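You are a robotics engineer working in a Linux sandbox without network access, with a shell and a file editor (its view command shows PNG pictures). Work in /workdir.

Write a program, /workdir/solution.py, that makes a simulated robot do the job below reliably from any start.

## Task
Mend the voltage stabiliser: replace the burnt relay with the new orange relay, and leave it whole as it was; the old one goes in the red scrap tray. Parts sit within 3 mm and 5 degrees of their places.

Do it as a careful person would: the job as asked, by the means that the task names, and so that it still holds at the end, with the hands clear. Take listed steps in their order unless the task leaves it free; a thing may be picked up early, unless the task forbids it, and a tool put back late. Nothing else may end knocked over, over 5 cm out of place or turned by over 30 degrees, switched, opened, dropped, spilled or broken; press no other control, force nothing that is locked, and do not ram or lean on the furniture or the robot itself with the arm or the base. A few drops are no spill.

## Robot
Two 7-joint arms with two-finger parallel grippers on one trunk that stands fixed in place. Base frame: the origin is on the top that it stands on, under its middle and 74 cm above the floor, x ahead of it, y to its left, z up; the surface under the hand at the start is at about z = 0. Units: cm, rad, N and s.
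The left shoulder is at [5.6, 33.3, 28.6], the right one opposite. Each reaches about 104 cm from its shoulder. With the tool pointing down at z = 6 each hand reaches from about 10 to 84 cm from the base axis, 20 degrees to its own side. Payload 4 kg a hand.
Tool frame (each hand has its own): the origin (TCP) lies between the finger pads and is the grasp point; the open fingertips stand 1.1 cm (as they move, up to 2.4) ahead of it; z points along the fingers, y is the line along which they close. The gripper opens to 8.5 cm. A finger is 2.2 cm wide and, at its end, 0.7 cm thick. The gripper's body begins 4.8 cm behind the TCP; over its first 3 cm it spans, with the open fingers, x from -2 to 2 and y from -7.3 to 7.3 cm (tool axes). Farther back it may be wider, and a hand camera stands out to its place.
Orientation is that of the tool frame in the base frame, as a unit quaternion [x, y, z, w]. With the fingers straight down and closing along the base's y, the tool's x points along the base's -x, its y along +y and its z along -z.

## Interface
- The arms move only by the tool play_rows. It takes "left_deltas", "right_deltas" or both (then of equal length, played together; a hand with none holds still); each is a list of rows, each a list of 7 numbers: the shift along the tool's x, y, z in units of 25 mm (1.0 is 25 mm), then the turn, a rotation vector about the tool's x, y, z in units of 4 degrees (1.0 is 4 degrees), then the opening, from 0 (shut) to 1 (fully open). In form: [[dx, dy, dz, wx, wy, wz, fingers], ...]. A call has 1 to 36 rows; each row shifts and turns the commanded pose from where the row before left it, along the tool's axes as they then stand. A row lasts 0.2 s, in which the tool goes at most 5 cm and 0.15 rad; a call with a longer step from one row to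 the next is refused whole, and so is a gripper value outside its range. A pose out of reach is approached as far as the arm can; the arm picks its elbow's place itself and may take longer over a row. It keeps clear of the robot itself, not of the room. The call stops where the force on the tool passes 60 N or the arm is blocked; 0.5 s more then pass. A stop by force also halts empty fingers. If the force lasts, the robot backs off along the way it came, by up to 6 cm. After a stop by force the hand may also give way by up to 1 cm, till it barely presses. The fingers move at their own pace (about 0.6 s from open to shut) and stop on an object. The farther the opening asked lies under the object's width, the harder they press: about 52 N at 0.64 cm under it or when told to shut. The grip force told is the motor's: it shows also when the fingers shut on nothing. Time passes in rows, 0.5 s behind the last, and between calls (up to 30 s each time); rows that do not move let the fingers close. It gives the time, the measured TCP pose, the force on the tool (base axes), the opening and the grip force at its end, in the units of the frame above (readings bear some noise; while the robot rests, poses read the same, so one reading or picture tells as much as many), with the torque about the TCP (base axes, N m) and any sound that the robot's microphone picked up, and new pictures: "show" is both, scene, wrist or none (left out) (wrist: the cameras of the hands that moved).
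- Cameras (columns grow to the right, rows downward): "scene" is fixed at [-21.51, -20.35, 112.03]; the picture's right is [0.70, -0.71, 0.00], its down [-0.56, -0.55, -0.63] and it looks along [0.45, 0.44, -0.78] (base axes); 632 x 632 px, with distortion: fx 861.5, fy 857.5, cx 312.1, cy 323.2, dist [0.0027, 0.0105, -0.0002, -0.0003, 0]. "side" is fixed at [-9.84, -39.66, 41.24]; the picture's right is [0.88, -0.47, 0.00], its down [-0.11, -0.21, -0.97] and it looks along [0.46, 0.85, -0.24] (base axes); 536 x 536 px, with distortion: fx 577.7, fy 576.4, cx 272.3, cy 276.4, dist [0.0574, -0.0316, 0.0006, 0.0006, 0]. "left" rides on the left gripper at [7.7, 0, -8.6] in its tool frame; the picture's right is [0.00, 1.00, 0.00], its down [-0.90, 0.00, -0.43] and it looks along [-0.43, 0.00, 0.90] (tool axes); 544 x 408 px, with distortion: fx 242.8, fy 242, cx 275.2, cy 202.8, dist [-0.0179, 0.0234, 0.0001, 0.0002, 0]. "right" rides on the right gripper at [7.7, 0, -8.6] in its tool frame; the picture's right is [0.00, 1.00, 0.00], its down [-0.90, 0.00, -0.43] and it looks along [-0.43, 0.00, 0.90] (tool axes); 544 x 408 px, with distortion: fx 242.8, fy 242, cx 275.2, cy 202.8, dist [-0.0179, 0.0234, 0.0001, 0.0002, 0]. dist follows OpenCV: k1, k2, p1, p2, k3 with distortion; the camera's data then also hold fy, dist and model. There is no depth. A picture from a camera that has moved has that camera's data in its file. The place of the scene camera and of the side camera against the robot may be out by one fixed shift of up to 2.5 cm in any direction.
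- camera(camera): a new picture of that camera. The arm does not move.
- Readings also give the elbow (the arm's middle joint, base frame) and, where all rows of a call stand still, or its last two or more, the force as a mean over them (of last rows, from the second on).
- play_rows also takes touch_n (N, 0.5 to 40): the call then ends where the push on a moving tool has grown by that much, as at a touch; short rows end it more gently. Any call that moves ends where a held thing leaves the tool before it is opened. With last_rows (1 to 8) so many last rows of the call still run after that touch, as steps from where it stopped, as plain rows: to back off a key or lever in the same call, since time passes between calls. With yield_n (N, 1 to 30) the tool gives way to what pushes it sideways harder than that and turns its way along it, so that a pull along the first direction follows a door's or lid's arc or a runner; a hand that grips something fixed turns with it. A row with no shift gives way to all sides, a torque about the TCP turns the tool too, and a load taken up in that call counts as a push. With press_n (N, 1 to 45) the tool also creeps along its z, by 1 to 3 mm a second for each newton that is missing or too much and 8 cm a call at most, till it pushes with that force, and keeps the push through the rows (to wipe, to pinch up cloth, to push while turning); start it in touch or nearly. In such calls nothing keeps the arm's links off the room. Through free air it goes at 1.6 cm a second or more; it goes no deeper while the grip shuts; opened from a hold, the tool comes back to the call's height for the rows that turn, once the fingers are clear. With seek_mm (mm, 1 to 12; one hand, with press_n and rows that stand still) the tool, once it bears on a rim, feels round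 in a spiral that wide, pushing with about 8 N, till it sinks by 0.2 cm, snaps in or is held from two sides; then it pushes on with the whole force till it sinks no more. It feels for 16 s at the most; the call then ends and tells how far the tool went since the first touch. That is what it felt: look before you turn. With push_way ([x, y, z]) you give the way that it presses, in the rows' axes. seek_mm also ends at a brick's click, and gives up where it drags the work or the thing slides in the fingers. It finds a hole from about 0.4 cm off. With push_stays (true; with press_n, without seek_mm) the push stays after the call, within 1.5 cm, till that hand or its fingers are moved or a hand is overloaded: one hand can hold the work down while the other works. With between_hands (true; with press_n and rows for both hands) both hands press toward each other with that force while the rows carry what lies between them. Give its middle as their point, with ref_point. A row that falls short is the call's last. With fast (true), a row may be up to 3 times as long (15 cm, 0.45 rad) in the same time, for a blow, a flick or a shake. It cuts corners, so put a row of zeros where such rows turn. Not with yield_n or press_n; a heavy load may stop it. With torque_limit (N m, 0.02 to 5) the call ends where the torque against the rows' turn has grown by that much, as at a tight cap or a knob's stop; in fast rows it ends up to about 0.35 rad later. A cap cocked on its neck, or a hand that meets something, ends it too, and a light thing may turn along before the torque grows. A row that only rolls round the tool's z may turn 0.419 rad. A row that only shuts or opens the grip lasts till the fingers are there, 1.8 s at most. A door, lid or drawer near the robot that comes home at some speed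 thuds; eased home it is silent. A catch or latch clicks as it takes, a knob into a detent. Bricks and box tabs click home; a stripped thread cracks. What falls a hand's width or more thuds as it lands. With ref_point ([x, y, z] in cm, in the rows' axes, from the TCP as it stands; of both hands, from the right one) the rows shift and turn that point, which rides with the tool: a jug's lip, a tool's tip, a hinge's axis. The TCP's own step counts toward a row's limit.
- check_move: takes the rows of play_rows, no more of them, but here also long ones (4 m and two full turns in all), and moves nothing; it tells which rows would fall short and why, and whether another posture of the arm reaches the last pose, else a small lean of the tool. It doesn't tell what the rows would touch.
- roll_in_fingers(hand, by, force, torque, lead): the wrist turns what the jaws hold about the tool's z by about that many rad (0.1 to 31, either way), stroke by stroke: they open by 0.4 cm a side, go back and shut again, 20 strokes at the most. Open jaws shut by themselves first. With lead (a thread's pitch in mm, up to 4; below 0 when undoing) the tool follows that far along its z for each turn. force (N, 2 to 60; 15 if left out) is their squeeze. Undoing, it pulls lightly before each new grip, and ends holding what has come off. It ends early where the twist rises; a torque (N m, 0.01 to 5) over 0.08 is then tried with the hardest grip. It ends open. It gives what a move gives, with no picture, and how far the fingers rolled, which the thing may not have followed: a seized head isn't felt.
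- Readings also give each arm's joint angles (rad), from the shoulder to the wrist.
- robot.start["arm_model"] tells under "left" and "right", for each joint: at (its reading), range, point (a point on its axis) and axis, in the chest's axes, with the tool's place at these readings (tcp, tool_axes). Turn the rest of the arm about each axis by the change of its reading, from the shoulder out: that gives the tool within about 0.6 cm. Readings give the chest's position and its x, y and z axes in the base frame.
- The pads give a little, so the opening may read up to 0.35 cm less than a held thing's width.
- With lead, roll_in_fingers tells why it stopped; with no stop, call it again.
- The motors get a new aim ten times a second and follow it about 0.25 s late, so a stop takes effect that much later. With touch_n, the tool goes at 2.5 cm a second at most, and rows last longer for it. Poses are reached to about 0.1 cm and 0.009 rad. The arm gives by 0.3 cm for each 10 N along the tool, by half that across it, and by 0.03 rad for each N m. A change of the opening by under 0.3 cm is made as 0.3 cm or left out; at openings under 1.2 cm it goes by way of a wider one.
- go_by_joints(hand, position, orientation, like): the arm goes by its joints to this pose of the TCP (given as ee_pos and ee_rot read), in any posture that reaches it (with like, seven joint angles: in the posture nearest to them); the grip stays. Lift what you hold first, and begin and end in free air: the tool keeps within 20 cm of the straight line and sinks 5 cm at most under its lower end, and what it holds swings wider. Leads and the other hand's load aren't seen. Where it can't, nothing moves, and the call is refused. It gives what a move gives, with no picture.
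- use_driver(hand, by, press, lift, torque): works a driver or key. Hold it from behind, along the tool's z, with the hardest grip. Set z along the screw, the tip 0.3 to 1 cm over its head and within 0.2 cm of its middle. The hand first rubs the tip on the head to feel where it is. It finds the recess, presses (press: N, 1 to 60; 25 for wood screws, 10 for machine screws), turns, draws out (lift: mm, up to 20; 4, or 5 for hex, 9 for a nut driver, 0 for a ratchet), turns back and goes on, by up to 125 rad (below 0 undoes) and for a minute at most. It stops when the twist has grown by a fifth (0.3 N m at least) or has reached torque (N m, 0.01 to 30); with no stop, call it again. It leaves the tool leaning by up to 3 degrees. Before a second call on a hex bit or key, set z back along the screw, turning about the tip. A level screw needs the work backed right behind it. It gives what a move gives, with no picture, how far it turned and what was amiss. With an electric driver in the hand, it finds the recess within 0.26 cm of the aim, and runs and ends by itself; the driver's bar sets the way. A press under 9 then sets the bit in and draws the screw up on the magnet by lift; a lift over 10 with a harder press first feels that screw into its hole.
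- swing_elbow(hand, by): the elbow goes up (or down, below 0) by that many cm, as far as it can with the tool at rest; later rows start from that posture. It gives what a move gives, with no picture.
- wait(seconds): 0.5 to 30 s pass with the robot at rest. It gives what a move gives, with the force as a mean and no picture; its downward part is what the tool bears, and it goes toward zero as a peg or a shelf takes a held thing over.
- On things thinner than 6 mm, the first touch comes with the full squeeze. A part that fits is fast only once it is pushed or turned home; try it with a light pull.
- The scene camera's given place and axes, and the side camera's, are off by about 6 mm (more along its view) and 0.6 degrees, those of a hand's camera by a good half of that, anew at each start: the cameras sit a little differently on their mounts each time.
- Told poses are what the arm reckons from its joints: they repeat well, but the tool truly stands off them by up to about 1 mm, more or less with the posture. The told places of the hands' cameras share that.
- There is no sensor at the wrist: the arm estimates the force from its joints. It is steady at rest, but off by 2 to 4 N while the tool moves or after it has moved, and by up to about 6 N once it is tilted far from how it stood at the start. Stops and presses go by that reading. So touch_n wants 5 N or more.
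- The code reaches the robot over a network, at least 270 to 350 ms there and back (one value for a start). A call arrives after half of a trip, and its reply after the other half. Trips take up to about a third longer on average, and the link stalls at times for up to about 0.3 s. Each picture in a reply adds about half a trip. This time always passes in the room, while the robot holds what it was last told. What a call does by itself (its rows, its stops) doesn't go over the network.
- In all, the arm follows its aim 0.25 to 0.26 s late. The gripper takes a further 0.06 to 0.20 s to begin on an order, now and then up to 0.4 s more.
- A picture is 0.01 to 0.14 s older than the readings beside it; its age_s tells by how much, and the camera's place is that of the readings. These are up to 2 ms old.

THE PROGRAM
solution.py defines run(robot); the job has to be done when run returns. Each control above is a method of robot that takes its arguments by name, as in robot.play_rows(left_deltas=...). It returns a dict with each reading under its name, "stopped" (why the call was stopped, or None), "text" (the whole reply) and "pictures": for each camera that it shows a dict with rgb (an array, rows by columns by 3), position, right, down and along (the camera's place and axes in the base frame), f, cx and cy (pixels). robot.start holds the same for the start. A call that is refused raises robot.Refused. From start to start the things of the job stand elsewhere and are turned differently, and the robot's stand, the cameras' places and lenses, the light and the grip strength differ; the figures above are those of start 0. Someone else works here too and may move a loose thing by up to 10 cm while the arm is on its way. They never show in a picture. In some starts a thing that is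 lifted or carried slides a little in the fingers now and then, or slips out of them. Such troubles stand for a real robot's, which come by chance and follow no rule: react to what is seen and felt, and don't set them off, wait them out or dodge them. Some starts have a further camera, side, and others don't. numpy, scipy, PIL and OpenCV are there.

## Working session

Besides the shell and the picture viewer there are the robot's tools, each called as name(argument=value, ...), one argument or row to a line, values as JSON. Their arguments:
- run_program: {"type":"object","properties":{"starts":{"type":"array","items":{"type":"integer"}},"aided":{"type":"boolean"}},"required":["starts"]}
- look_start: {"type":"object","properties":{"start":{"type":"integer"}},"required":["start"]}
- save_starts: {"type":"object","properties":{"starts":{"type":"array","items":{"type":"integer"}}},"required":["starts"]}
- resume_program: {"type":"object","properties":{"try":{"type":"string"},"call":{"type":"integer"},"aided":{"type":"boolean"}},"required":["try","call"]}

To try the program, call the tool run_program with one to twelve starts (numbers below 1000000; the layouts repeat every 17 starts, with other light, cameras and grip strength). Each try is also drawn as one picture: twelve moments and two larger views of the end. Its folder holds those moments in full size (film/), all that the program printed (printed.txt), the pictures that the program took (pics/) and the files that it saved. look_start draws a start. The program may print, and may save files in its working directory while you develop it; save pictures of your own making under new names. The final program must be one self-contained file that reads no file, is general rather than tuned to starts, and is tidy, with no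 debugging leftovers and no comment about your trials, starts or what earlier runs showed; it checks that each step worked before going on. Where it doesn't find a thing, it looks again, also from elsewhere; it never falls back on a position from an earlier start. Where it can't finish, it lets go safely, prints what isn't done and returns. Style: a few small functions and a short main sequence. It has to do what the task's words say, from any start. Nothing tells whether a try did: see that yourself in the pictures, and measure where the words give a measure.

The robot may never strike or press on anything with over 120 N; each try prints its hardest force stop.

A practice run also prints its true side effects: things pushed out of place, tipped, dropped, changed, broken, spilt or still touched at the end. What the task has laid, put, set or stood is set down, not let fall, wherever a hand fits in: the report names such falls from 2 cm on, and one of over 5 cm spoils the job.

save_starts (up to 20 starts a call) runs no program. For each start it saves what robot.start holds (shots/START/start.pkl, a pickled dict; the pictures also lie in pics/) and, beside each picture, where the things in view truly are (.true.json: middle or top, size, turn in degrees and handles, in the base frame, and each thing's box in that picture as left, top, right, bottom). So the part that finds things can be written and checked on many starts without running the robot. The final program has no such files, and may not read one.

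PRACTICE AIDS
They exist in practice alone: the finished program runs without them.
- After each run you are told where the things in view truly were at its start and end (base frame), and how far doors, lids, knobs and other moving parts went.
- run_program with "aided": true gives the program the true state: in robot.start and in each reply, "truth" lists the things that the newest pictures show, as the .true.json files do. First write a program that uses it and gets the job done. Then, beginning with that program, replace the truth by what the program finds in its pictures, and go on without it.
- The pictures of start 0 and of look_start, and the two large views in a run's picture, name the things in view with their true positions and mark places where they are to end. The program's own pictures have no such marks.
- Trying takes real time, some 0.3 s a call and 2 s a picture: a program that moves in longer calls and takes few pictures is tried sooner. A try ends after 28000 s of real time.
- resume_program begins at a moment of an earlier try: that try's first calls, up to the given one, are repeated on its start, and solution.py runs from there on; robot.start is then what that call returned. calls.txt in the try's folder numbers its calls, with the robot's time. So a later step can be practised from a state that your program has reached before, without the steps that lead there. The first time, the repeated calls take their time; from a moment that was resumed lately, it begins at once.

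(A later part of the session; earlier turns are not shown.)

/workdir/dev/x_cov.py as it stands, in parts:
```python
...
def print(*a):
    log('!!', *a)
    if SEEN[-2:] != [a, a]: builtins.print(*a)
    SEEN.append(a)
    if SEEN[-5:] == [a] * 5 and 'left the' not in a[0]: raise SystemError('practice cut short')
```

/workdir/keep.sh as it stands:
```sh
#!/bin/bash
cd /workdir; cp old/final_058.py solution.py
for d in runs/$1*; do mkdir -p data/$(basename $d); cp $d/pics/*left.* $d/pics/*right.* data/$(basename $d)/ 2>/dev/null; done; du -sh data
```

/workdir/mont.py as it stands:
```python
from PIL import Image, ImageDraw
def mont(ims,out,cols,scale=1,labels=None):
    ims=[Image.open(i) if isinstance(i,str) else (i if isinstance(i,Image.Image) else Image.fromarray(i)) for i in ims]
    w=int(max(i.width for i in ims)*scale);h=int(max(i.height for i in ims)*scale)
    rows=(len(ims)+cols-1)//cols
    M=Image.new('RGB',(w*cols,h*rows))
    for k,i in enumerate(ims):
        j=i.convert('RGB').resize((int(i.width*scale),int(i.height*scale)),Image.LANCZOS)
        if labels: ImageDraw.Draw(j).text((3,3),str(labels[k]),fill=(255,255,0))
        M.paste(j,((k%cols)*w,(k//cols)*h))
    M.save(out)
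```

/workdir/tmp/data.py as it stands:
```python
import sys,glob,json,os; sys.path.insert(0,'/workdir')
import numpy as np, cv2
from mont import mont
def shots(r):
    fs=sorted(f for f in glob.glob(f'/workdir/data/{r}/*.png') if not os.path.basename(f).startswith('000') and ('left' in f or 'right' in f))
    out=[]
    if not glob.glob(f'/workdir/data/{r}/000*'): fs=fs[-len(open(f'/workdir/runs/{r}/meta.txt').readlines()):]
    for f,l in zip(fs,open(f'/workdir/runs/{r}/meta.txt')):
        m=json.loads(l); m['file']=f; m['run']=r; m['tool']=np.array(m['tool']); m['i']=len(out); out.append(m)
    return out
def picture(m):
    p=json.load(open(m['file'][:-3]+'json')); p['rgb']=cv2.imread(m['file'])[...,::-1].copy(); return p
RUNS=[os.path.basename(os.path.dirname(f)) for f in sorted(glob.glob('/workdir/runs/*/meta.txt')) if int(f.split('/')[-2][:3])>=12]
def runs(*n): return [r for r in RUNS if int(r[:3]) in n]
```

run_program(
  starts=[6,8,3,14,16],
  aided=true,
)

```text
start 6: the program ran to its end; ended at 1172 s after 483 calls; force stops 0; side effects: stab cover was dropped, not set down; picture: runs/064_start6/film.png
truly, at the start (base frame, cm): voltage stabiliser middle [20.0, 14.3, 3.9], turned -92.0 degrees; orange relay middle [20.1, 19.3, 9.1], turned 88.0 degrees; orange relay middle [19.8, 9.4, 9.1], turned 88.0 degrees; orange relay middle [33.2, 1.0, 1.2], turned -55.0 degrees; clear cover middle [20.0, 14.3, 10.8], turned -92.0 degrees; burnt relay middle [20.0, 14.3, 9.1], turned 88.0 degrees; red scrap tray top [23.3, 35.0, 0.4], turned 90.0 degrees; leaflet middle [49.4, 11.2, 13.3], turned -96.0 degrees; yellow banana plug middle [35.7, 53.2, 0.6], turned 90.0 degrees; relay block middle [21.8, -1.0, 0.8], turned -90.0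 degrees; yellow banana plug middle [35.7, 58.4, 0.6], turned 90.0 degrees; orange pack cover middle [41.3, -20.5, 6.6], turned -90.0 degrees; black banana plug middle [35.7, 65.2, 0.6], turned 90.0 degrees; wiring chart middle [60.0, 73.8, 13.3], turned -90.0 degrees; black banana plug middle [35.7, 70.4, 0.6], turned 90.0 degrees; yellow banana lead middle [23.5, 55.8, 0.3]
truly, at the end (base frame, cm): voltage stabiliser middle [20.0, 14.3, 3.9], turned -92.0 degrees; orange relay middle [20.1, 19.3, 9.1], turned 88.0 degrees; orange relay middle [19.8, 9.4, 9.1], turned 88.0 degrees; orange relay middle [36.2, -1.4, 1.2], turned -27.0 degrees; clear cover middle [20.0, 14.3, 10.8], turned 88.0 degrees; burnt relay middle [20.0, 14.3, 9.1], turned 88.0 degrees; red scrap tray top [23.3, 35.0, 0.4], turned 90.0 degrees; relay block middle [21.8, -1.0, 0.8], turned -90.0 degrees; red scrap tray middle [23.3, 35.0, 1.5], turned -90.0 degrees; teal cell middle [26.6, -50.8, 3.8], turned -60.0 degrees; blue spacer middle [32.3, -37.5, 1.5], turned 90.0 degrees; leaflet middle [50.0, 11.2, 13.3], turned -97.0 degrees; teal cell middle [22.0, -50.8, 3.8], turned 160.0 degrees; teal cell middle [26.6, -55.0, 3.8], turned 80.0 degrees; fuse block middle [34.8, -43.7, 0.7], turned -90.0 degrees; black thumb nut middle [38.3, -38.0, 0.8], turned 90.0 degrees
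Trouble: the cover has left the fingers.
Trouble: the cover has left the fingers.
Trouble: the cover was not found.
Trouble: the cover did not snap in.
The stabiliser is mended.

start 8: the program ran to its end; ended at 993 s after 404 calls; force stops 0; side effects: stab cover was dropped, not set down; picture: runs/064_start8/film.png
truly, at the start (base frame, cm): voltage stabiliser middle [22.1, 35.3, 3.9], turned -96.0 degrees; orange relay middle [22.6, 40.3, 9.1], turned 84.0 degrees; orange relay middle [21.6, 30.3, 9.1], turned 84.0 degrees; orange relay middle [29.9, 21.2, 1.2], turned -10.0 degrees; clear cover middle [22.1, 35.3, 10.8], turned -96.0 degrees; burnt relay middle [22.1, 35.3, 9.1], turned 84.0 degrees; red scrap tray top [23.3, 55.0, 0.4], turned 90.0 degrees; orange pack cover middle [41.3, -0.5, 6.6], turned -90.0 degrees; leaflet middle [50.5, 36.0, 13.3], turned -81.0 degrees; cell holder middle [31.3, -0.5, 0.9], turned -90.0 degrees; black thumb nut middle [38.3, -12.5, 0.8], turned 90.0 degrees; blue spacer middle [32.3, -12.5, 1.5], turned 90.0 degrees; cell holder middle [21.8, -0.5, 0.9], turned -90.0 degrees; leaflet middle [58.2, -17.5, 13.3], turned -90.0 degrees; blue spacer middle [32.3, -17.5, 1.5], turned 90.0 degrees; black thumb nut middle [38.3, -18.0, 0.8], turned 90.0 degrees
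truly, at the end (base frame, cm): voltage stabiliser middle [22.1, 35.3, 3.9], turned -96.0 degrees; orange relay middle [22.6, 40.3, 9.1], turned 84.0 degrees; orange relay middle [21.6, 30.3, 9.1], turned 84.0 degrees; orange relay middle [29.4, 21.3, 1.2], turned -17.0 degrees; clear cover middle [22.1, 35.3, 10.8], turned -96.0 degrees; burnt relay middle [22.1, 35.3, 9.1], turned 84.0 degrees; red scrap tray top [22.5, 55.3, 0.4], turned 88.0 degrees; relay block middle [21.8, 19.0, 0.8], turned -90.0 degrees; teal cell middle [26.6, -39.2, 3.8], turned 10.0 degrees; red scrap tray middle [22.5, 55.3, 1.5], turned -92.0 degrees; teal cell middle [26.6, -35.0, 3.8], turned 80.0 degrees; leaflet middle [50.8, 36.0, 13.3], turned -81.0 degrees; teal cell middle [26.6, -30.8, 3.8], turned -60.0 degrees; teal cell middle [22.0, -35.0, 3.8], turned 90.0 degrees; green contact board middle [36.0, -35.0, 2.1], turned -90.0 degrees; teal cell middle [22.0, -30.8, 3.8], turned 160.0 degrees
Trouble: the cover has left the fingers.
Trouble: the cover has left the fingers.
The stabiliser is mended.

start 3: the program crashed; ended at 902 s after 364 calls; force stops 0; side effects: stab cover was dropped, not set down; picture: runs/064_start3/film.png
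truly, at the start (base frame, cm): voltage stabiliser middle [19.4, 18.7, 3.9], turned -93.0 degrees; orange relay middle [19.7, 23.7, 9.1], turned 87.0 degrees; orange relay middle [19.2, 13.8, 9.1], turned 87.0 degrees; orange relay middle [26.3, -5.4, 1.2], turned 51.0 degrees; clear cover middle [19.4, 18.7, 10.8], turned -93.0 degrees; burnt relay middle [19.4, 18.7, 9.1], turned 87.0 degrees; red scrap tray top [23.3, 40.0, 0.4], turned 90.0 degrees; leaflet middle [51.3, 19.9, 13.3], turned -77.0 degrees; yellow banana plug middle [35.7, 58.2, 0.6], turned 90.0 degrees; yellow banana plug middle [35.7, 63.4, 0.6], turned 90.0 degrees; orange pack cover middle [41.3, -15.5, 6.6], turned -90.0 degrees; black banana plug middle [35.7, 70.2, 0.6], turned 90.0 degrees; relay block middle [21.8, 4.0, 0.8], turned -90.0 degrees; yellow banana lead middle [23.5, 60.8, 0.3]; red scrap tray middle [23.3, 40.0, 1.5], turned -90.0 degrees
truly, at the end (base frame, cm): voltage stabiliser middle [19.4, 18.7, 3.9], turned -93.0 degrees; orange relay middle [19.2, 13.8, 9.1], turned 87.0 degrees; orange relay middle [26.3, -5.4, 1.2], turned 51.0 degrees; clear cover middle [40.0, 2.1, 3.2], turned -66.0 degrees; red scrap tray top [23.3, 40.0, 0.4], turned 90.0 degrees; orange pack cover middle [41.3, -15.5, 6.6], turned -90.0 degrees; cell holder middle [31.3, -15.5, 0.9], turned -90.0 degrees; relay block middle [21.8, 4.0, 0.8], turned -90.0 degrees; cell holder middle [21.8, -15.5, 0.9], turned -90.0 degrees; blue spacer middle [32.3, -27.5, 1.5], turned 90.0 degrees; black thumb nut middle [38.3, -27.5, 0.8], turned 90.0 degrees; leaflet middle [51.7, 20.0, 13.3], turned -76.0 degrees; blue spacer middle [32.3, -32.5, 1.5], turned 90.0 degrees; black thumb nut middle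 [38.3, -33.0, 0.8], turned 90.0 degrees; battery pack base middle [23.3, -32.5, 4.4], turned -90.0 degrees; teal cell middle [26.6, -45.8, 3.8], turned -60.0 degrees
rouble: the cover has left the fingers.
Trouble: the cover has left the fingers.
Trouble: the cover did not go between the fingers.
Trouble: the cover did not go between the fingers.
Trouble: the left hand did not get to its place (None).
Trouble: the left hand did not get to its place (None).
Traceback (most recent call last):
  File "solution.py", line 1181, in attempt
    step(bench, thing)
    ~~~~^^^^^^^^^^^^^^
  File "solution.py", line 1142, in fit
    stand_on_table(bench, part)
    ~~~~~~~~~~~~~~^^^^^^^^^^^^^
  File "solution.py", line 1110, in stand_on_table
    put_aside(bench, part)
    ~~~~~~~~~^^^^^^^^^^^^^
  File "solution.py", line 1065, in put_aside
    set_down(bench, goals[bring(bench, part, goals, penalties - penalties.min(initial=UNFIT))])
                          ~~~~~^^^^^^^^^^^^^^^^^^^^^^^^^^^^^^^^^^^^^^^^^^^^^^^^^^^^^^^^^^^^^^
  File "solution.py", line 1030, in bring
    pick(bench, part, goals, penalties)
    ~~~~^^^^^^^^^^^^^^^^^^^^^^^^^^^^^^^
  File "solution.py", line 991, in pick
    arm.travel(bench.room(), shift(z=up) @ at @ grip @ shift(z=-back))
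    ~~~~~~~~~~^^^^^^^^^^^^^^^^^^^^^^^^^^^^^^^^^^^^^^^^^^^^^^^^^^^^^^^^
  File "solution.py", line 696, in travel
    raise Trouble(f"the {self.side} hand did not get to its place ({stopped})")
<run_path>.Trouble: the left hand did not get to its place (None)

During handling of the above exception, another exception occurred:

Traceback (most recent call last):
  File "solution.py", line 1286, in run
    _run(robot)
    ~~~~^^^^^^^
  File "solution.py", line 1259, in run
    _run0(robot)
    ~~~~~^^^^^^^
  File "solution.py", line 1203, in run
    if stuck or not attempt(bench, step, thing):
                    ~~~~~~~^^^^^^^^^^^^^^^^^^^^
  File "solution.py", line 1272, in attempt
    return _att(bench, step, thing)
  File "solution.py", line 1249, in attempt
    return _attempt(bench, step, thing)
  File "solution.py", line 1185, in attempt
    print(f"Trouble: {error}.")
    ~~~~~^^^^^^^^^^^^^^^^^^^^^^
  File "solution.py", line 1292, in print
    if SEEN[-5:] == [a] * 5 and 'left the' not in a[0]: raise SystemError('practice cut short')
                                                        ^^^^^^^^^^^^^^^^^^^^^^^^^^^^^^^^^^^^^^^
SystemError: practice cut short

start 14: the program ran to its end; ended at 1037 s after 424 calls; force stops 0; side effects: stab scrap was pushed out of place; stab cover was dropped, not set down; picture: runs/064_start14/film.png
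truly, at the start (base frame, cm): voltage stabiliser middle [18.6, 20.0, 3.9], turned -92.0 degrees; orange relay middle [18.8, 25.0, 9.1], turned 88.0 degrees; orange relay middle [18.5, 15.0, 9.1], turned 88.0 degrees; orange relay middle [12.5, -1.9, 1.2], turned -81.0 degrees; clear cover middle [18.6, 20.0, 10.8], turned -92.0 degrees; burnt relay middle [18.6, 20.0, 9.1], turned 88.0 degrees; red scrap tray top [37.9, 31.0, 0.4], turned 4.0 degrees; orange pack cover middle [46.3, -15.5, 6.6], turned -90.0 degrees; relay block middle [26.8, 4.0, 0.8], turned -90.0 degrees; cell holder middle [36.3, -15.5, 0.9], turned -90.0 degrees; cell holder middle [26.8, -15.5, 0.9], turned -90.0 degrees; leaflet middle [59.3, 23.3, 13.3], turned -100.0 degrees; yellow banana plug middle [40.7, 58.2, 0.6], turned 90.0 degrees; yellow banana plug middle [40.7, 63.4, 0.6], turned 90.0 degrees; red scrap tray middle [37.9, 31.0, 1.5], turned -176.0 degrees; yellow banana lead middle [28.5, 60.8, 0.3]
truly, at the end (base frame, cm): voltage stabiliser middle [18.6, 20.0, 3.9], turned -92.0 degrees; orange relay middle [18.8, 25.0, 9.1], turned 88.0 degrees; orange relay middle [18.5, 15.0, 9.1], turned 88.0 degrees; orange relay middle [12.5, -1.9, 1.2], turned -81.0 degrees; clear cover middle [18.6, 20.0, 10.8], turned -92.0 degrees; burnt relay middle [18.6, 20.0, 9.1], turned 88.0 degrees; red scrap tray top [42.4, 37.1, 0.4], turned -6.0 degrees; relay block middle [26.8, 3.8, 0.8], turned -94.0 degrees; teal cell middle [31.6, -45.8, 3.8], turned -60.0 degrees; teal cell middle [27.0, -45.8, 3.8], turned 160.0 degrees; teal cell middle [31.6, -50.0, 3.8], turned 80.0 degrees; teal cell middle [27.0, -50.0, 3.8], turned 90.0 degrees; teal cell middle [31.6, -54.2, 3.8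], turned 10.0 degrees; blue spacer middle [37.3, -32.5, 1.5], turned 90.0 degrees; cell block middle [29.3, -50.0, 1.2], turned -90.0 degrees; fuse block middle [39.8, -38.7, 0.7], turned -90.0 degrees
Trouble: the cover has left the fingers.
Trouble: the cover has left the fingers.
The stabiliser is mended.

start 16: the program crashed; ended at 869 s after 372 calls; force stops 1, the hardest at 60 N; side effects: stab relay a is still touched; stab cover was dropped, not set down; picture: runs/064_start16/film.png
truly, at the start (base frame, cm): voltage stabiliser middle [28.6, 28.2, 3.9], turned -85.0 degrees; orange relay middle [28.1, 33.2, 9.1], turned 95.0 degrees; orange relay middle [29.0, 23.2, 9.1], turned 95.0 degrees; orange relay middle [40.3, 19.5, 1.2], turned -108.0 degrees; clear cover middle [28.6, 28.2, 10.8], turned -85.0 degrees; burnt relay middle [28.6, 28.2, 9.1], turned 95.0 degrees; red scrap tray top [28.3, 45.0, 0.4], turned 90.0 degrees; leaflet middle [54.9, 24.1, 13.3], turned -89.0 degrees; orange pack cover middle [46.3, -10.5, 6.6], turned -90.0 degrees; yellow banana plug middle [40.7, 63.2, 0.6], turned 90.0 degrees; relay block middle [26.8, 9.0, 0.8], turned -90.0 degrees; cell holder middle [36.3, -10.5, 0.9], turned -90.0 degrees; yellow banana plug middle [40.7, 68.4, 0.6], turned 90.0 degrees; red scrap tray middle [28.3, 45.0, 1.5], turned -90.0 degrees; cell holder middle [26.8, -10.5, 0.9], turned -90.0 degrees; yellow banana lead middle [28.5, 65.8, 0.3]
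truly, at the end (base frame, cm): voltage stabiliser middle [28.6, 28.2, 3.9], turned -85.0 degrees; orange relay middle [28.1, 33.2, 9.1], turned 95.0 degrees; orange relay middle [29.0, 23.2, 9.1], turned 95.0 degrees; orange relay middle [40.3, 19.5, 1.2], turned -108.0 degrees; clear cover middle [17.3, 27.1, 3.2], turned 94.0 degrees; burnt relay middle [28.6, 28.2, 9.1], turned 95.0 degrees; red scrap tray top [28.3, 45.0, 0.4], turned 90.0 degrees; red scrap tray middle [28.3, 45.0, 1.5], turned -90.0 degrees; relay block middle [26.8, 9.0, 0.8], turned -90.0 degrees; leaflet middle [54.9, 24.1, 13.3], turned -89.0 degrees; teal cell middle [31.6, -40.8, 3.8], turned -60.0 degrees; teal cell middle [31.6, -45.0, 3.8], turned 80.0 degrees; teal cell middle [27.0, -40.8, 3.8], turned 160.0 degrees; teal cell middle [27.0, -45.0, 3.8], turned 90.0 degrees; teal cell middle [31.6, -49.2, 3.8], turned 10.0 degrees; cell block middle [29.3, -45.0, 1.2], turned -90.0 degrees
Trouble: the cover has left the fingers.
Trouble: the cover has left the fingers.
Trouble: the cover did not go between the fingers.
Trouble: the cover did not go between the fingers.
Trouble: the left hand did not get to its place (stopped in row 26 (left hand): the force on the tool passed its limit at 60 N (the readings are from after the stop); the commanded pose is now the measured one).
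Trouble: the cover did not go between the fingers.
Trouble: the cover did not go between the fingers.
Traceback (most recent call last):
  File "solution.py", line 1181, in attempt
    step(bench, thing)
    ~~~~^^^^^^^^^^^^^^
  File "solution.py", line 1142, in fit
    stand_on_table(bench, part)
    ~~~~~~~~~~~~~~^^^^^^^^^^^^^
  File "solution.py", line 1110, in stand_on_table
    put_aside(bench, part)
    ~~~~~~~~~^^^^^^^^^^^^^
  File "solution.py", line 1065, in put_aside
    set_down(bench, goals[bring(bench, part, goals, penalties - penalties.min(initial=UNFIT))])
                          ~~~~~^^^^^^^^^^^^^^^^^^^^^^^^^^^^^^^^^^^^^^^^^^^^^^^^^^^^^^^^^^^^^^
  File "solution.py", line 1030, in bring
    pick(bench, part, goals, penalties)
    ~~~~^^^^^^^^^^^^^^^^^^^^^^^^^^^^^^^
  File "solution.py", line 998, in pick
    raise Lost(part, at, "did not go between the fingers")
<run_path>.Lost: the cover did not go between the fingers

During handling of the above exception, another exception occurred:

Traceback (most recent call last):
  File "solution.py", line 1286, in run
    _run(robot)
    ~~~~^^^^^^^
  File "solution.py", line 1259, in run
    _run0(robot)
    ~~~~~^^^^^^^
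  File "solution.py", line 1203, in run
    if stuck or not attempt(bench, step, thing):
                    ~~~~~~~^^^^^^^^^^^^^^^^^^^^
  File "solution.py", line 1272, in attempt
    return _att(bench, step, thing)
  File "solution.py", line 1249, in attempt
    return _attempt(bench, step, thing)
  File "solution.py", line 1185, in attempt
    print(f"Trouble: {error}.")
    ~~~~~^^^^^^^^^^^^^^^^^^^^^^
  File "solution.py", line 1292, in print
    if SEEN[-5:] == [a] * 5 and 'left the' not in a[0]: raise SystemError('practice cut short')
                                                        ^^^^^^^^^^^^^^^^^^^^^^^^^^^^^^^^^^^^^^^
SystemError: practice cut short
```

```bash
cd /workdir && ./keep.sh 064; for d in runs/064*; do echo "--- $d"; sed -n '/== stand_on_table cover/,$p' $d/log.txt | grep "inspect\|!!\|==\|pressed" | sed 's/Trouble: the //; s/ cover / /' | cut -c1-100 | head -40; done
```

```text
381M	data
--- runs/064_start14
== stand_on_table t 98.0 cpu 29
!! has left the fingers.
inspect #18 0.64 [40.84 14.43  3.1 ] err [ 0.01 -0.05  0.  ] yaw -1.0 tilt 90/90
!! has left the fingers.
inspect #26 0.82 [41.35 14.12  3.1 ] err [-0.09 -0.05 -0.  ] yaw 0.0 tilt 90/90
== fit t 345.2 cpu 70
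!! has left the fingers.
inspect #40 0.49 [33.68 25.67  1.25] err [-0.1  -0.75  0.07] yaw -164.0 tilt 138/138
inspect #43 0.5 [33.73 25.33  1.25] err [-0.14 -1.09  0.07] yaw -161.0 tilt 138/138
inspect #46 0.5 [33.31 25.75  1.25] err [-0.35 -0.69  0.07] yaw -168.0 tilt 138/138
!! has left the fingers.
inspect #54 0.71 [36.67 17.5   1.25] err [-0.01 -0.05  0.07] yaw 0.0 tilt 138/138
   pressed [ 0.02 -0.12 -0.05] ['', 'snap']
== stand_on_table t 700.8 cpu 119
!! has left the fingers.
inspect #72 0.83 [18.66 20.   13.68] err [-0.04 -0.05  0.08] yaw 179.2 tilt 1/0
== fit t 822.0 cpu 139
!! has left the fingers.
inspect #83 0.69 [40.16 12.47  3.1 ] err [-0.04 -0.07  0.  ] yaw -180.0 tilt 90/90
   pressed [ 0.03 -0.03  0.53] ['', 'snap']
!! The stabiliser is mended.
--- runs/064_start16
== stand_on_table t 97.4 cpu 31
!! has left the fingers.
inspect #18 0.84 [ 8.33 11.34  1.25] err [0.01 0.16 0.07] yaw 0.0 tilt 138/138
== fit t 268.1 cpu 60
!! has left the fingers.
inspect #32 0.75 [15.38 26.94  1.25] err [-0.14 -0.03  0.07] yaw -180.0 tilt 138/138
!! did not go between the fingers.
inspect #39 0.76 [15.3  26.91  1.25] err [-0.21 -0.03  0.07] yaw -179.0 tilt 138/138
!! did not go between the fingers.
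inspect #46 0.76 [15.33 26.98  1.25] err [-0.19  0.    0.07] yaw -180.0 tilt 138/138
!! left hand did not get to its place (stopped in row 26 (left hand): the force on the tool passed i
!! did not go between the fingers.
inspect #53 0.76 [15.33 26.96  1.25] err [-0.18  0.02  0.07] yaw -179.0 tilt 138/138
!! did not go between the fingers.
inspect #60 0.76 [15.31 26.94  1.25] err [-0.21 -0.06  0.07] yaw 179.0 tilt 138/138
!! did not go between the fingers.
inspect #67 0.75 [15.36 26.98  1.25] err [-0.16  0.01  0.07] yaw -180.0 tilt 138/138
!! did not go between the fingers.
inspect #74 0.75 [15.39 26.87  1.25] err [-0.13 -0.08  0.07] yaw -179.0 tilt 138/138
!! did not go between the fingers.
--- runs/064_start3
== stand_on_table t 100.7 cpu 31
!! has left the fingers.
inspect #18 0.73 [38.08 16.26  1.25] err [ 0.12  0.09 -0.13] yaw 1.0 tilt 138/143
== fit t 268.8 cpu 53
!! has left the fingers.
inspect #32 0.76 [21.05 17.93 13.99] err [ 0.    0.09 -0.09] yaw -0.9 tilt 8/8
   pressed [-0.04 -0.04  0.02] ['', 'snap']
== stand_on_table t 435.0 cpu 72
!! has left the fingers.
inspect #47 0.76 [36.31 16.89  1.25] err [ 0.06 -0.1   0.07] yaw 1.0 tilt 138/138
== fit t 614.9 cpu 95
!! has left the fingers.
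inspect #61 0.66 [41.73  2.87  1.25] err [0.1  0.04 0.07] yaw -180.0 tilt 138/138
!! did not go between the fingers.
inspect #68 0.72 [41.79  2.75  1.25] err [ 0.16 -0.08  0.07] yaw -180.0 tilt 138/138
!! did not go between the fingers.
inspect #75 0.73 [41.73  2.81  1.25] err [ 0.11 -0.05  0.07] yaw -179.0 tilt 138/138
!! left hand did not get to its place (None).
!! left hand did not get to its place (None).
!! left hand did not get to its place (None).
!! left hand did not get to its place (None).
!! left hand did not get to its place (None).
--- runs/064_start6
== stand_on_table t 99.3 cpu 31
!! has left the fingers.
inspect #18 0.63 [37.3  15.76  1.34] err [ 0.04 -0.17  0.08] yaw 1.1 tilt 150/150
== fit t 274.2 cpu 51
!! has left the fingers.
inspect #32 0.53 [32.44  2.07  1.25] err [ 0.13 -0.17  0.07] yaw 1.0 tilt 138/138
inspect #35 0.31 [21.94 13.91 13.07] err [-8.7  11.1   7.17] yaw 4.4 tilt 1/138
inspect #38 0.26 [20.17 17.84  7.95] err [-10.44  14.83   7.44] yaw 113.0 tilt 175/138
   pressed [ 0.08 -0.05  0.02] ['', 'snap']
== stand_on_table t 575.7 cpu 78
!! has left the fingers.
inspect #56 0.48 [34.27 17.6   3.1 ] err [0.01 0.02 0.  ] yaw -1.0 tilt 90/90
inspect #59 0.4 [20.29 14.23 10.27] err [-8.66 -3.83  6.65] yaw -172.6 tilt 79/90
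inspect #62 0.37 [22.54 12.47 11.74] err [-6.38 -5.72  8.39] yaw -176.7 tilt 85/90
== fit t 781.1 cpu 106
!! has left the fingers.
inspect #76 0.4 [20.27 14.43 10.22] err [-16.9    1.96   2.1 ] yaw 101.7 tilt 77/125
inspect #79 0.37 [20.19 14.37  9.91] err [-16.96   1.92   1.89] yaw 102.3 tilt 79/125
inspect #82 0.26 [22.37 28.79  1.25] err [-17.39  18.18  -4.23] yaw -168.0 tilt 138/125
!! was not found.
inspect #88 0.63 [42.   11.94  6.01] err [0.02 0.02 0.02] yaw -2.1 tilt 124/125
   pressed [0.18 0.71 0.34] ['', '', '', '', '', '', '']
!! did not snap in.
   pressed [-0.06 -0.04 -0.01] ['', 'snap']
!! The stabiliser is mended.
--- runs/064_start8
== stand_on_table t 118.1 cpu 35
!! has left the fingers.
inspect #18 0.71 [37.91 22.46  1.25] err [ 0.13 -0.02  0.07] yaw -180.0 tilt 138/138
== fit t 281.8 cpu 56
!! has left the fingers.
inspect #32 0.54 [37.67 43.8   1.25] err [0.2  0.02 0.07] yaw -180.0 tilt 138/138
inspect #35 0.33 [22.76 35.53 11.83] err [-11.47  -7.79  10.89] yaw -9.7 tilt 147/138
inspect #38 0.56 [37.69 43.79  1.25] err [0.22 0.01 0.07] yaw -180.0 tilt 138/138
   pressed [0.02 0.16 0.01] ['', 'snap']
== stand_on_table t 555.7 cpu 85
!! has left the fingers.
inspect #56 0.61 [39.49 26.73  1.25] err [0.17 0.03 0.07] yaw 179.0 tilt 138/138
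== fit t 729.9 cpu 106
!! has left the fingers.
inspect #70 0.58 [36.51 32.75  3.1 ] err [ 0.04 -0.13  0.  ] yaw -180.0 tilt 90/90
inspect #73 0.33 [24.29 35.44 11.49] err [-6.95  2.75  9.23] yaw -8.1 tilt 108/90
inspect #76 0.28 [28.5  52.76  1.25] err [-7.08 20.48  0.17] yaw 165.0 tilt 138/90
   pressed [ 0.02 -0.01  0.07] ['', 'snap']
!! The stabiliser is mended.
```

```bash
cd /workdir && sed -n '/inspect #32/,/inspect #53/p' runs/064_start16/log.txt | grep -v guess | cut -c1-130 | head -40; awk '$2==34||$2==47' runs/064_start16/joints.txt | cut -c1-150|head -14; echo; sed -n '/inspect #61/,$p' runs/064_start3/log.txt | grep -v guess | cut -c1-130 | head -24;  awk '$2==63||$2==76' runs/064_start3/joints.txt | cut -c1-150|head -14
cd tmp; python - <<'E'
from data import *
p=None
for m in shots('064_start14'):
    t=m['known'].get('red scrap tray')
    if t!=p: print(m['i'],m['tag'],t); p=t
ims=[shots('064_start16')[i]['file'] for i in (32,33,40)]+[shots('064_start3')[i]['file'] for i in (61,62,69)]
mont(ims,'m.png',3)
E
```

```text
inspect #32 cover 0.75 [15.38 26.94  1.25] err [-0.14 -0.03  0.07] yaw -180.0 tilt 138/138
   grip? 47.7 [19.72 -0.77  6.83 -2.3   0.26] [ 16.  -18.    3.1] [47.56 -1.57  3.64  2.1   1.11]
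   grip? 51.7 [19.65 -0.77  6.86 -2.3   0.17] [ 16.  -20.    3.1] [49.54 -1.57  3.73  2.09  1.02]
   grip? 57.0 [19.79 -0.77  6.8  -2.3   0.35] [ 16.  -16.    3.1] [45.58 -1.57  3.54  2.1   1.2 ]
   grip? 88.8 [13.32  0.17  6.8   3.04  0.35] [16.  -8.   3.1] [50.82 -1.47  3.54  1.73  1.2 ]
   grip? 84.8 [19.86 -0.76  6.76 -2.31  0.44] [ 16.  -14.    3.1] [43.6  -1.57  3.44  2.1   1.28]
   grip? 97.1 [12.94 -0.42  8.59 -1.08  0.52] [36.   6.   8.1] [38.51 -0.54  8.7   2.11 -1.05]
check #33 cover 0.84 [15.39 26.99  1.25] err [-0.13  0.01  0.07] yaw 179.8 tilt 138/138
!! Trouble: the cover did not go between the fingers.
   unwound [ 2.24 -0.54  2.6   2.17 -0.09  1.29  1.67] [ 0.97 -0.02  0.37  1.89 -0.    0.37  0.01]
inspect #39 cover 0.76 [15.3  26.91  1.25] err [-0.21 -0.03  0.07] yaw -179.0 tilt 138/138
   grip? 47.9 [19.73 -0.77  6.83 -2.29  0.26] [ 16.  -18.    3.1] [47.56 -1.57  3.64  2.1   1.11]
   grip? 52.4 [19.66 -0.77  6.86 -2.28  0.17] [ 16.  -20.    3.1] [49.54 -1.57  3.73  2.09  1.02]
   grip? 57.3 [19.8  -0.76  6.8  -2.29  0.35] [ 16.  -16.    3.1] [45.58 -1.57  3.54  2.1   1.2 ]
   grip? 92.5 [13.11  0.17  6.8   3.06  0.35] [16.  -8.   3.1] [50.82 -1.47  3.54  1.73  1.2 ]
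   grip? 93.0 [12.86 -0.42  8.59  2.08 -0.52] [16.  -8.   8.1] [44.02 -1.51  8.7   2.29  1.05]
   grip? 85.3 [19.86 -0.76  6.76 -2.29  0.44] [ 16.  -14.    3.1] [43.6  -1.57  3.44  2.1   1.28]
   grip? 94.1 [12.93 -0.43  8.63  2.09 -0.44] [38.  10.   8.1] [35.9  -0.81  8.61  1.59  1.13]
check #40 cover 0.82 [15.53 26.75  1.25] err [ 0.01 -0.21  0.07] yaw -179.5 tilt 138/138
!! Trouble: the cover did not go between the fingers.
inspect #46 cover 0.76 [15.33 26.98  1.25] err [-0.19  0.    0.07] yaw -180.0 tilt 138/138
   grip? 47.5 [19.67 -0.77  6.83 -2.3   0.26] [ 16.  -18.    3.1] [47.56 -1.57  3.64  2.1   1.11]
   grip? 52.6 [19.6  -0.78  6.86 -2.3   0.17] [ 16.  -20.    3.1] [49.54 -1.57  3.73  2.09  1.02]
   grip? 56.9 [19.73 -0.77  6.8  -2.3   0.35] [ 16.  -16.    3.1] [45.58 -1.57  3.54  2.1   1.2 ]
   grip? 89.5 [13.28  0.17  6.8   3.04  0.35] [16.  -8.   3.1] [50.82 -1.47  3.54  1.73  1.2 ]
   grip? 84.6 [19.8  -0.76  6.76 -2.31  0.44] [ 16.  -14.    3.1] [43.6  -1.57  3.44  2.1   1.28]
   grip? 99.7 [13.37  0.17  6.76  3.04  0.44] [16.  -8.   3.1] [50.83 -1.47  3.44  1.73  1.28]
   grip? 109.7 [19.6  -0.78  6.86  0.85 -0.17] [ 16.  -18.    3.1] [47.54 -1.57  3.73 -1.05 -1.02]
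   grip? 109.7 [12.89 -0.42  8.59 -1.08  0.52] [36.   6.   8.1] [38.51 -0.54  8.7   2.11 -1.05]
!! Trouble: the left hand did not get to its place (stopped in row 26 (left hand): the force on the tool passed its limit at 60 N 
   unwound [ 1.83 -0.84  1.86  2.17  0.15  1.33  1.11] [ 1.05 -0.01  0.46  1.89 -0.01  0.36  0.02]
   grip? 47.5 [19.67 -0.77  6.83 -2.3   0.26] [ 16.  -18.    3.1] [47.56 -1.57  3.64  2.1   1.11]
   grip? 52.6 [19.6  -0.78  6.86 -2.3   0.17] [ 16.  -20.    3.1] [49.54 -1.57  3.73  2.09  1.02]
   grip? 56.9 [19.73 -0.77  6.8  -2.3   0.35] [ 16.  -16.    3.1] [45.58 -1.57  3.54  2.1   1.2 ]
   grip? 89.5 [13.28  0.17  6.8   3.04  0.35] [16.  -8.   3.1] [50.82 -1.47  3.54  1.73  1.2 ]
   grip? 84.6 [19.8  -0.76  6.76 -2.31  0.44] [ 16.  -14.    3.1] [43.6  -1.57  3.44  2.1   1.28]
   grip? 99.7 [13.37  0.17  6.76  3.04  0.44] [16.  -8.   3.1] [50.83 -1.47  3.44  1.73  1.28]
   grip? 109.7 [19.6  -0.78  6.86  0.85 -0.17] [ 16.  -18.    3.1] [47.54 -1.57  3.73 -1.05 -1.02]
   grip? 109.7 [12.89 -0.42  8.59 -1.08  0.52] [36.   6.   8.1] [38.51 -0.54  8.7   2.11 -1.05]
check #47 cover 0.83 [15.4  26.97  1.25] err [-0.11 -0.    0.07] yaw 180.0 tilt 138/138
368.0 34 [15.17 -0.13 13.39 -1.36  0.52] [ 2.44 -0.62  2.88  2.2  -0.14  1.16  1.82]  
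369.8 34 [14.99 -0.15 12.27 -1.35  0.52] [ 2.4  -0.67  2.81  2.21 -0.11  1.11  1.78]  stopped in row 3 (left hand): the force on the tool changed by a
371.0 34 [14.72 -0.16 12.4  -1.34  0.52] [ 2.4  -0.66  2.81  2.22 -0.11  1.11  1.78]  
372.8 34 [15.02 -0.15 18.29 -1.35  0.53] [ 2.24 -0.54  2.6   2.17 -0.09  1.29  1.67]  
374.4 34 [15.01 -0.15 18.27 -1.36  0.53] [ 2.24 -0.54  2.6   2.17 -0.09  1.29  1.67]  
380.5 34 [54.01 -0.6  42.    0.    0.9 ] [ 1.83  0.67  2.05  1.91 -1.37  1.08  1.11]  
394.2 34 [13.46 -1.   25.   -0.96 -0.26] [ 1.36 -0.21  0.01  2.27  0.16  1.29  0.56]  
526.9 47 [15.12 -0.14 14.04 -1.37  0.54] [ 1.9  -0.96  1.99  2.22  0.29  1.18  1.09]  stopped in row 26 (left hand): the force on the tool passed its 
527.9 47 [15.14 -0.14 14.05 -1.37  0.54] [ 1.9  -0.96  1.99  2.21  0.29  1.18  1.09]  
529.7 47 [15.07 -0.14 20.1  -1.37  0.54] [ 1.82 -0.84  1.85  2.17  0.15  1.33  1.11]  
530.7 47 [15.04 -0.14 20.07 -1.37  0.54] [ 1.83 -0.84  1.86  2.17  0.15  1.33  1.11]  
539.0 47 [54.15 -0.6  41.83 -0.    0.9 ] [ 1.05 -0.01  0.46  1.89 -0.01  0.36  0.02]  
553.6 47 [15.11 -0.13 13.92 -1.36  0.51] [ 1.93 -0.9   2.06  2.22  0.25  1.16  1.15]  

inspect #61 cover 0.66 [41.73  2.87  1.25] err [0.1  0.04 0.07] yaw -180.0 tilt 138/138
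   grip? 29.7 [44.52 -0.85  4.68  2.84  0.35] [36.  18.   8.1] [36.85 -0.67  8.51 -1.43 -1.22]
check #62 cover 0.66 [41.6   2.66  1.25] err [-0.05 -0.15  0.07] yaw 179.4 tilt 138/138
!! Trouble: the cover did not go between the fingers.
inspect #68 cover 0.72 [41.79  2.75  1.25] err [ 0.16 -0.08  0.07] yaw -180.0 tilt 138/138
   grip? 30.0 [44.65 -0.85  4.68  2.84  0.35] [36.  18.   8.1] [36.85 -0.67  8.51 -1.43 -1.22]
check #69 cover 0.7 [41.6   2.68  1.25] err [-0.04 -0.14  0.07] yaw 179.6 tilt 138/138
!! Trouble: the cover did not go between the fingers.
inspect #75 cover 0.73 [41.73  2.81  1.25] err [ 0.11 -0.05  0.07] yaw -179.0 tilt 138/138
   grip? 30.1 [44.68 -0.85  4.68  2.86  0.35] [36.  18.   8.1] [36.85 -0.67  8.51 -1.43 -1.22]
!! Trouble: the left hand did not get to its place (None).
   grip? 30.1 [44.68 -0.85  4.68  2.86  0.35] [36.  18.   8.1] [36.85 -0.67  8.51 -1.43 -1.22]
!! Trouble: the left hand did not get to its place (None).
   grip? 30.1 [44.68 -0.85  4.68  2.86  0.35] [36.  18.   8.1] [36.85 -0.67  8.51 -1.43 -1.22]
!! Trouble: the left hand did not get to its place (None).
   grip? 30.1 [44.68 -0.85  4.68  2.86  0.35] [36.  18.   8.1] [36.85 -0.67  8.51 -1.43 -1.22]
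!! Trouble: the left hand did not get to its place (None).
   grip? 30.1 [44.68 -0.85  4.68  2.86  0.35] [36.  18.   8.1] [36.85 -0.67  8.51 -1.43 -1.22]
!! Trouble: the left hand did not get to its place (None).
710.8 63 [45.51 -0.94 10.34  2.93  0.35] [ 1.79  1.09  0.97  1.45 -0.16  1.25 -3.06]  
711.8 63 [45.51 -0.94 10.34  2.93  0.35] [ 1.79  1.09  0.97  1.45 -0.16  1.25 -3.06]  
713.2 63 [45.51 -0.94 10.34  2.93  0.35] [ 1.79  1.09  0.97  1.45 -0.16  1.25 -3.06]  
715.1 63 [45.56 -0.94 16.37  2.93  0.35] [ 1.81  1.    1.02  1.42 -0.11  1.35 -3.03]  
716.7 63 [45.55 -0.94 16.32  2.93  0.35] [ 1.81  1.    1.02  1.42 -0.11  1.35 -3.03]  
725.5 63 [47.14 -0.78 25.02 -0.93 -0.06] [ 0.8   0.46 -0.02  1.45  0.06  1.26  0.88]  
727.3 63 [47.38 -0.77 25.95 -1.33 -0.11] [ 0.77  0.45 -0.1   1.44  0.15  1.29  1.2 ]  
850.9 76 [45.75 -0.94 11.33  2.94  0.35] [ 1.8   1.11  1.1   1.44 -0.3   1.3  -2.92]  
851.9 76 [45.76 -0.94 11.34  2.94  0.35] [ 1.8   1.11  1.1   1.44 -0.3   1.3  -2.92]  
853.8 76 [45.76 -0.94 17.32  2.94  0.35] [ 1.81  1.01  1.11  1.4  -0.22  1.4  -2.91]  
854.8 76 [45.75 -0.94 17.28  2.94  0.35] [ 1.81  1.01  1.11  1.4  -0.22  1.4  -2.91]  
863.5 76 [45.82 -0.94 11.33  2.95  0.34] [ 1.8   1.12  1.11  1.44 -0.32  1.31 -2.92]  
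864.6 76 [45.82 -0.94 11.33  2.95  0.35] [ 1.8   1.12  1.11  1.44 -0.32  1.31 -2.92]  
866.3 76 [45.79 -0.94 17.36  2.95  0.34] [ 1.8   1.02  1.13  1.39 -0.23  1.41 -2.91]  
1 survey locate where {'centre': [37.9, 31.0, 1.5], 'yaw': -176.0, 'tilt': 0}
13 close_view locate where {'centre': [39.1, 33.9, 1.5], 'yaw': 176.0, 'tilt': 0}
35 close_view locate where {'centre': [42.4, 37.1, 1.5], 'yaw': 174.0, 'tilt': 0}
```

View /workdir/tmp/m.png

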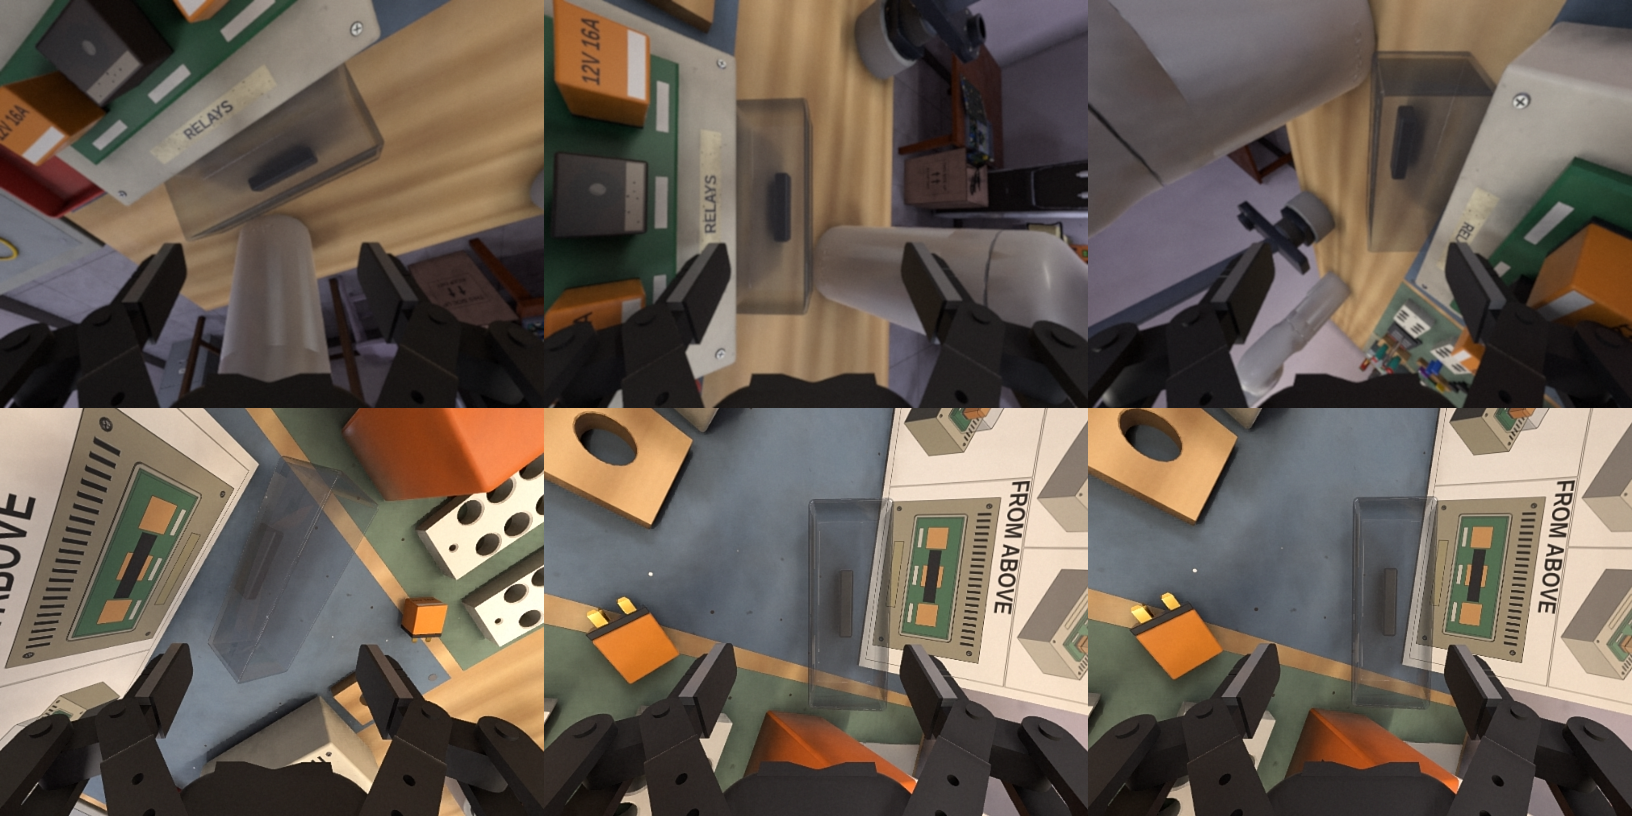

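```bash
cd /workdir; ls; ls dev old tmp | head -150; cat build.sh keep.sh; wc -l dev/*
```

```text
build.sh
data
dev
keep.sh
mont.py
old
pics
pr.sh
runs
shots
solution.py
start0
tmp
dev:
05_log.py
10_geometry.py
15_things.py
20_vision.py
30_room.py
40_arm.py
50_bench.py
60_job.py
90_dev.py
base0.py
kin0.py
x_312.py
x_cov.py
x_drop.py
x_len.py
x_res.py
x_side.py
x_t.py
x_tru.py

old:
dev1
dev2
dev3
dev4
dev5
dev6
dev_063
final_046.py
final_055.py
final_056.py
final_058.py
vis1.py

tmp:
a.png
c2.py
c3.py
c4.py
cal.py
cd.py
ck.py
conf.py
cur.py
cur_final.py
data.py
dbg.py
e1.txt
e2.txt
ed.py
ep.py
f312.py
flip.py
flip2.py
g312.py
gr.py
h312.py
lc.py
lg.py
loc.py
lv.py
lw.py
m.png
m2.png
maps.py
mock.py
mv.py
n0.pkl
p312.npy
pg.py
plan.py
s0_left.png
s0_right.png
s0_scene.png
s0_side.png
show.py
slips.txt
sum.py
sw.py
sw2.py
t.py
t0.png
t1.png
t10.png
t11.png
t12.png
t13.png
t14.png
t15.png
t16.png
t17.png
t18.png
t19.png
t2.png
t20.png
t21.png
t22.png
t23.png
t24.png
t25.png
t26.png
t27.png
t28.png
t29.png
t3.png
t4.png
t5.png
t6.png
t7.png
t8.png
t9.png
tv.py
v0.py
v1.py
v2.py
v3.py
v4.py
v5.py
v6.py
v7.py
v8.py
v9.py
vis.py
#!/bin/bash
# usage: build.sh dev [extra files] | final
cd /workdir/dev
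F="10_geometry.py 15_things.py 20_vision.py 30_room.py 40_arm.py 50_bench.py 60_job.py"
if [ "$1" = final ]; then cat $F | grep -v '# DEV$' > ../solution.py; else shift; cat $F 90_dev.py "$@" > ../solution.py; fi
cd .. && python -c "import solution" && wc -l solution.py
#!/bin/bash
cd /workdir; cp old/final_058.py solution.py
for d in runs/$1*; do mkdir -p data/$(basename $d); cp $d/pics/*left.* $d/pics/*right.* data/$(basename $d)/ 2>/dev/null; done; du -sh data
    4 dev/05_log.py
  108 dev/10_geometry.py
  106 dev/15_things.py
  174 dev/20_vision.py
  112 dev/30_room.py
  277 dev/40_arm.py
  205 dev/50_bench.py
  224 dev/60_job.py
   53 dev/90_dev.py
   44 dev/base0.py
   20 dev/kin0.py
    8 dev/x_312.py
   33 dev/x_cov.py
   27 dev/x_drop.py
   13 dev/x_len.py
    7 dev/x_res.py
   25 dev/x_side.py
    8 dev/x_t.py
   36 dev/x_tru.py
 1484 total
```

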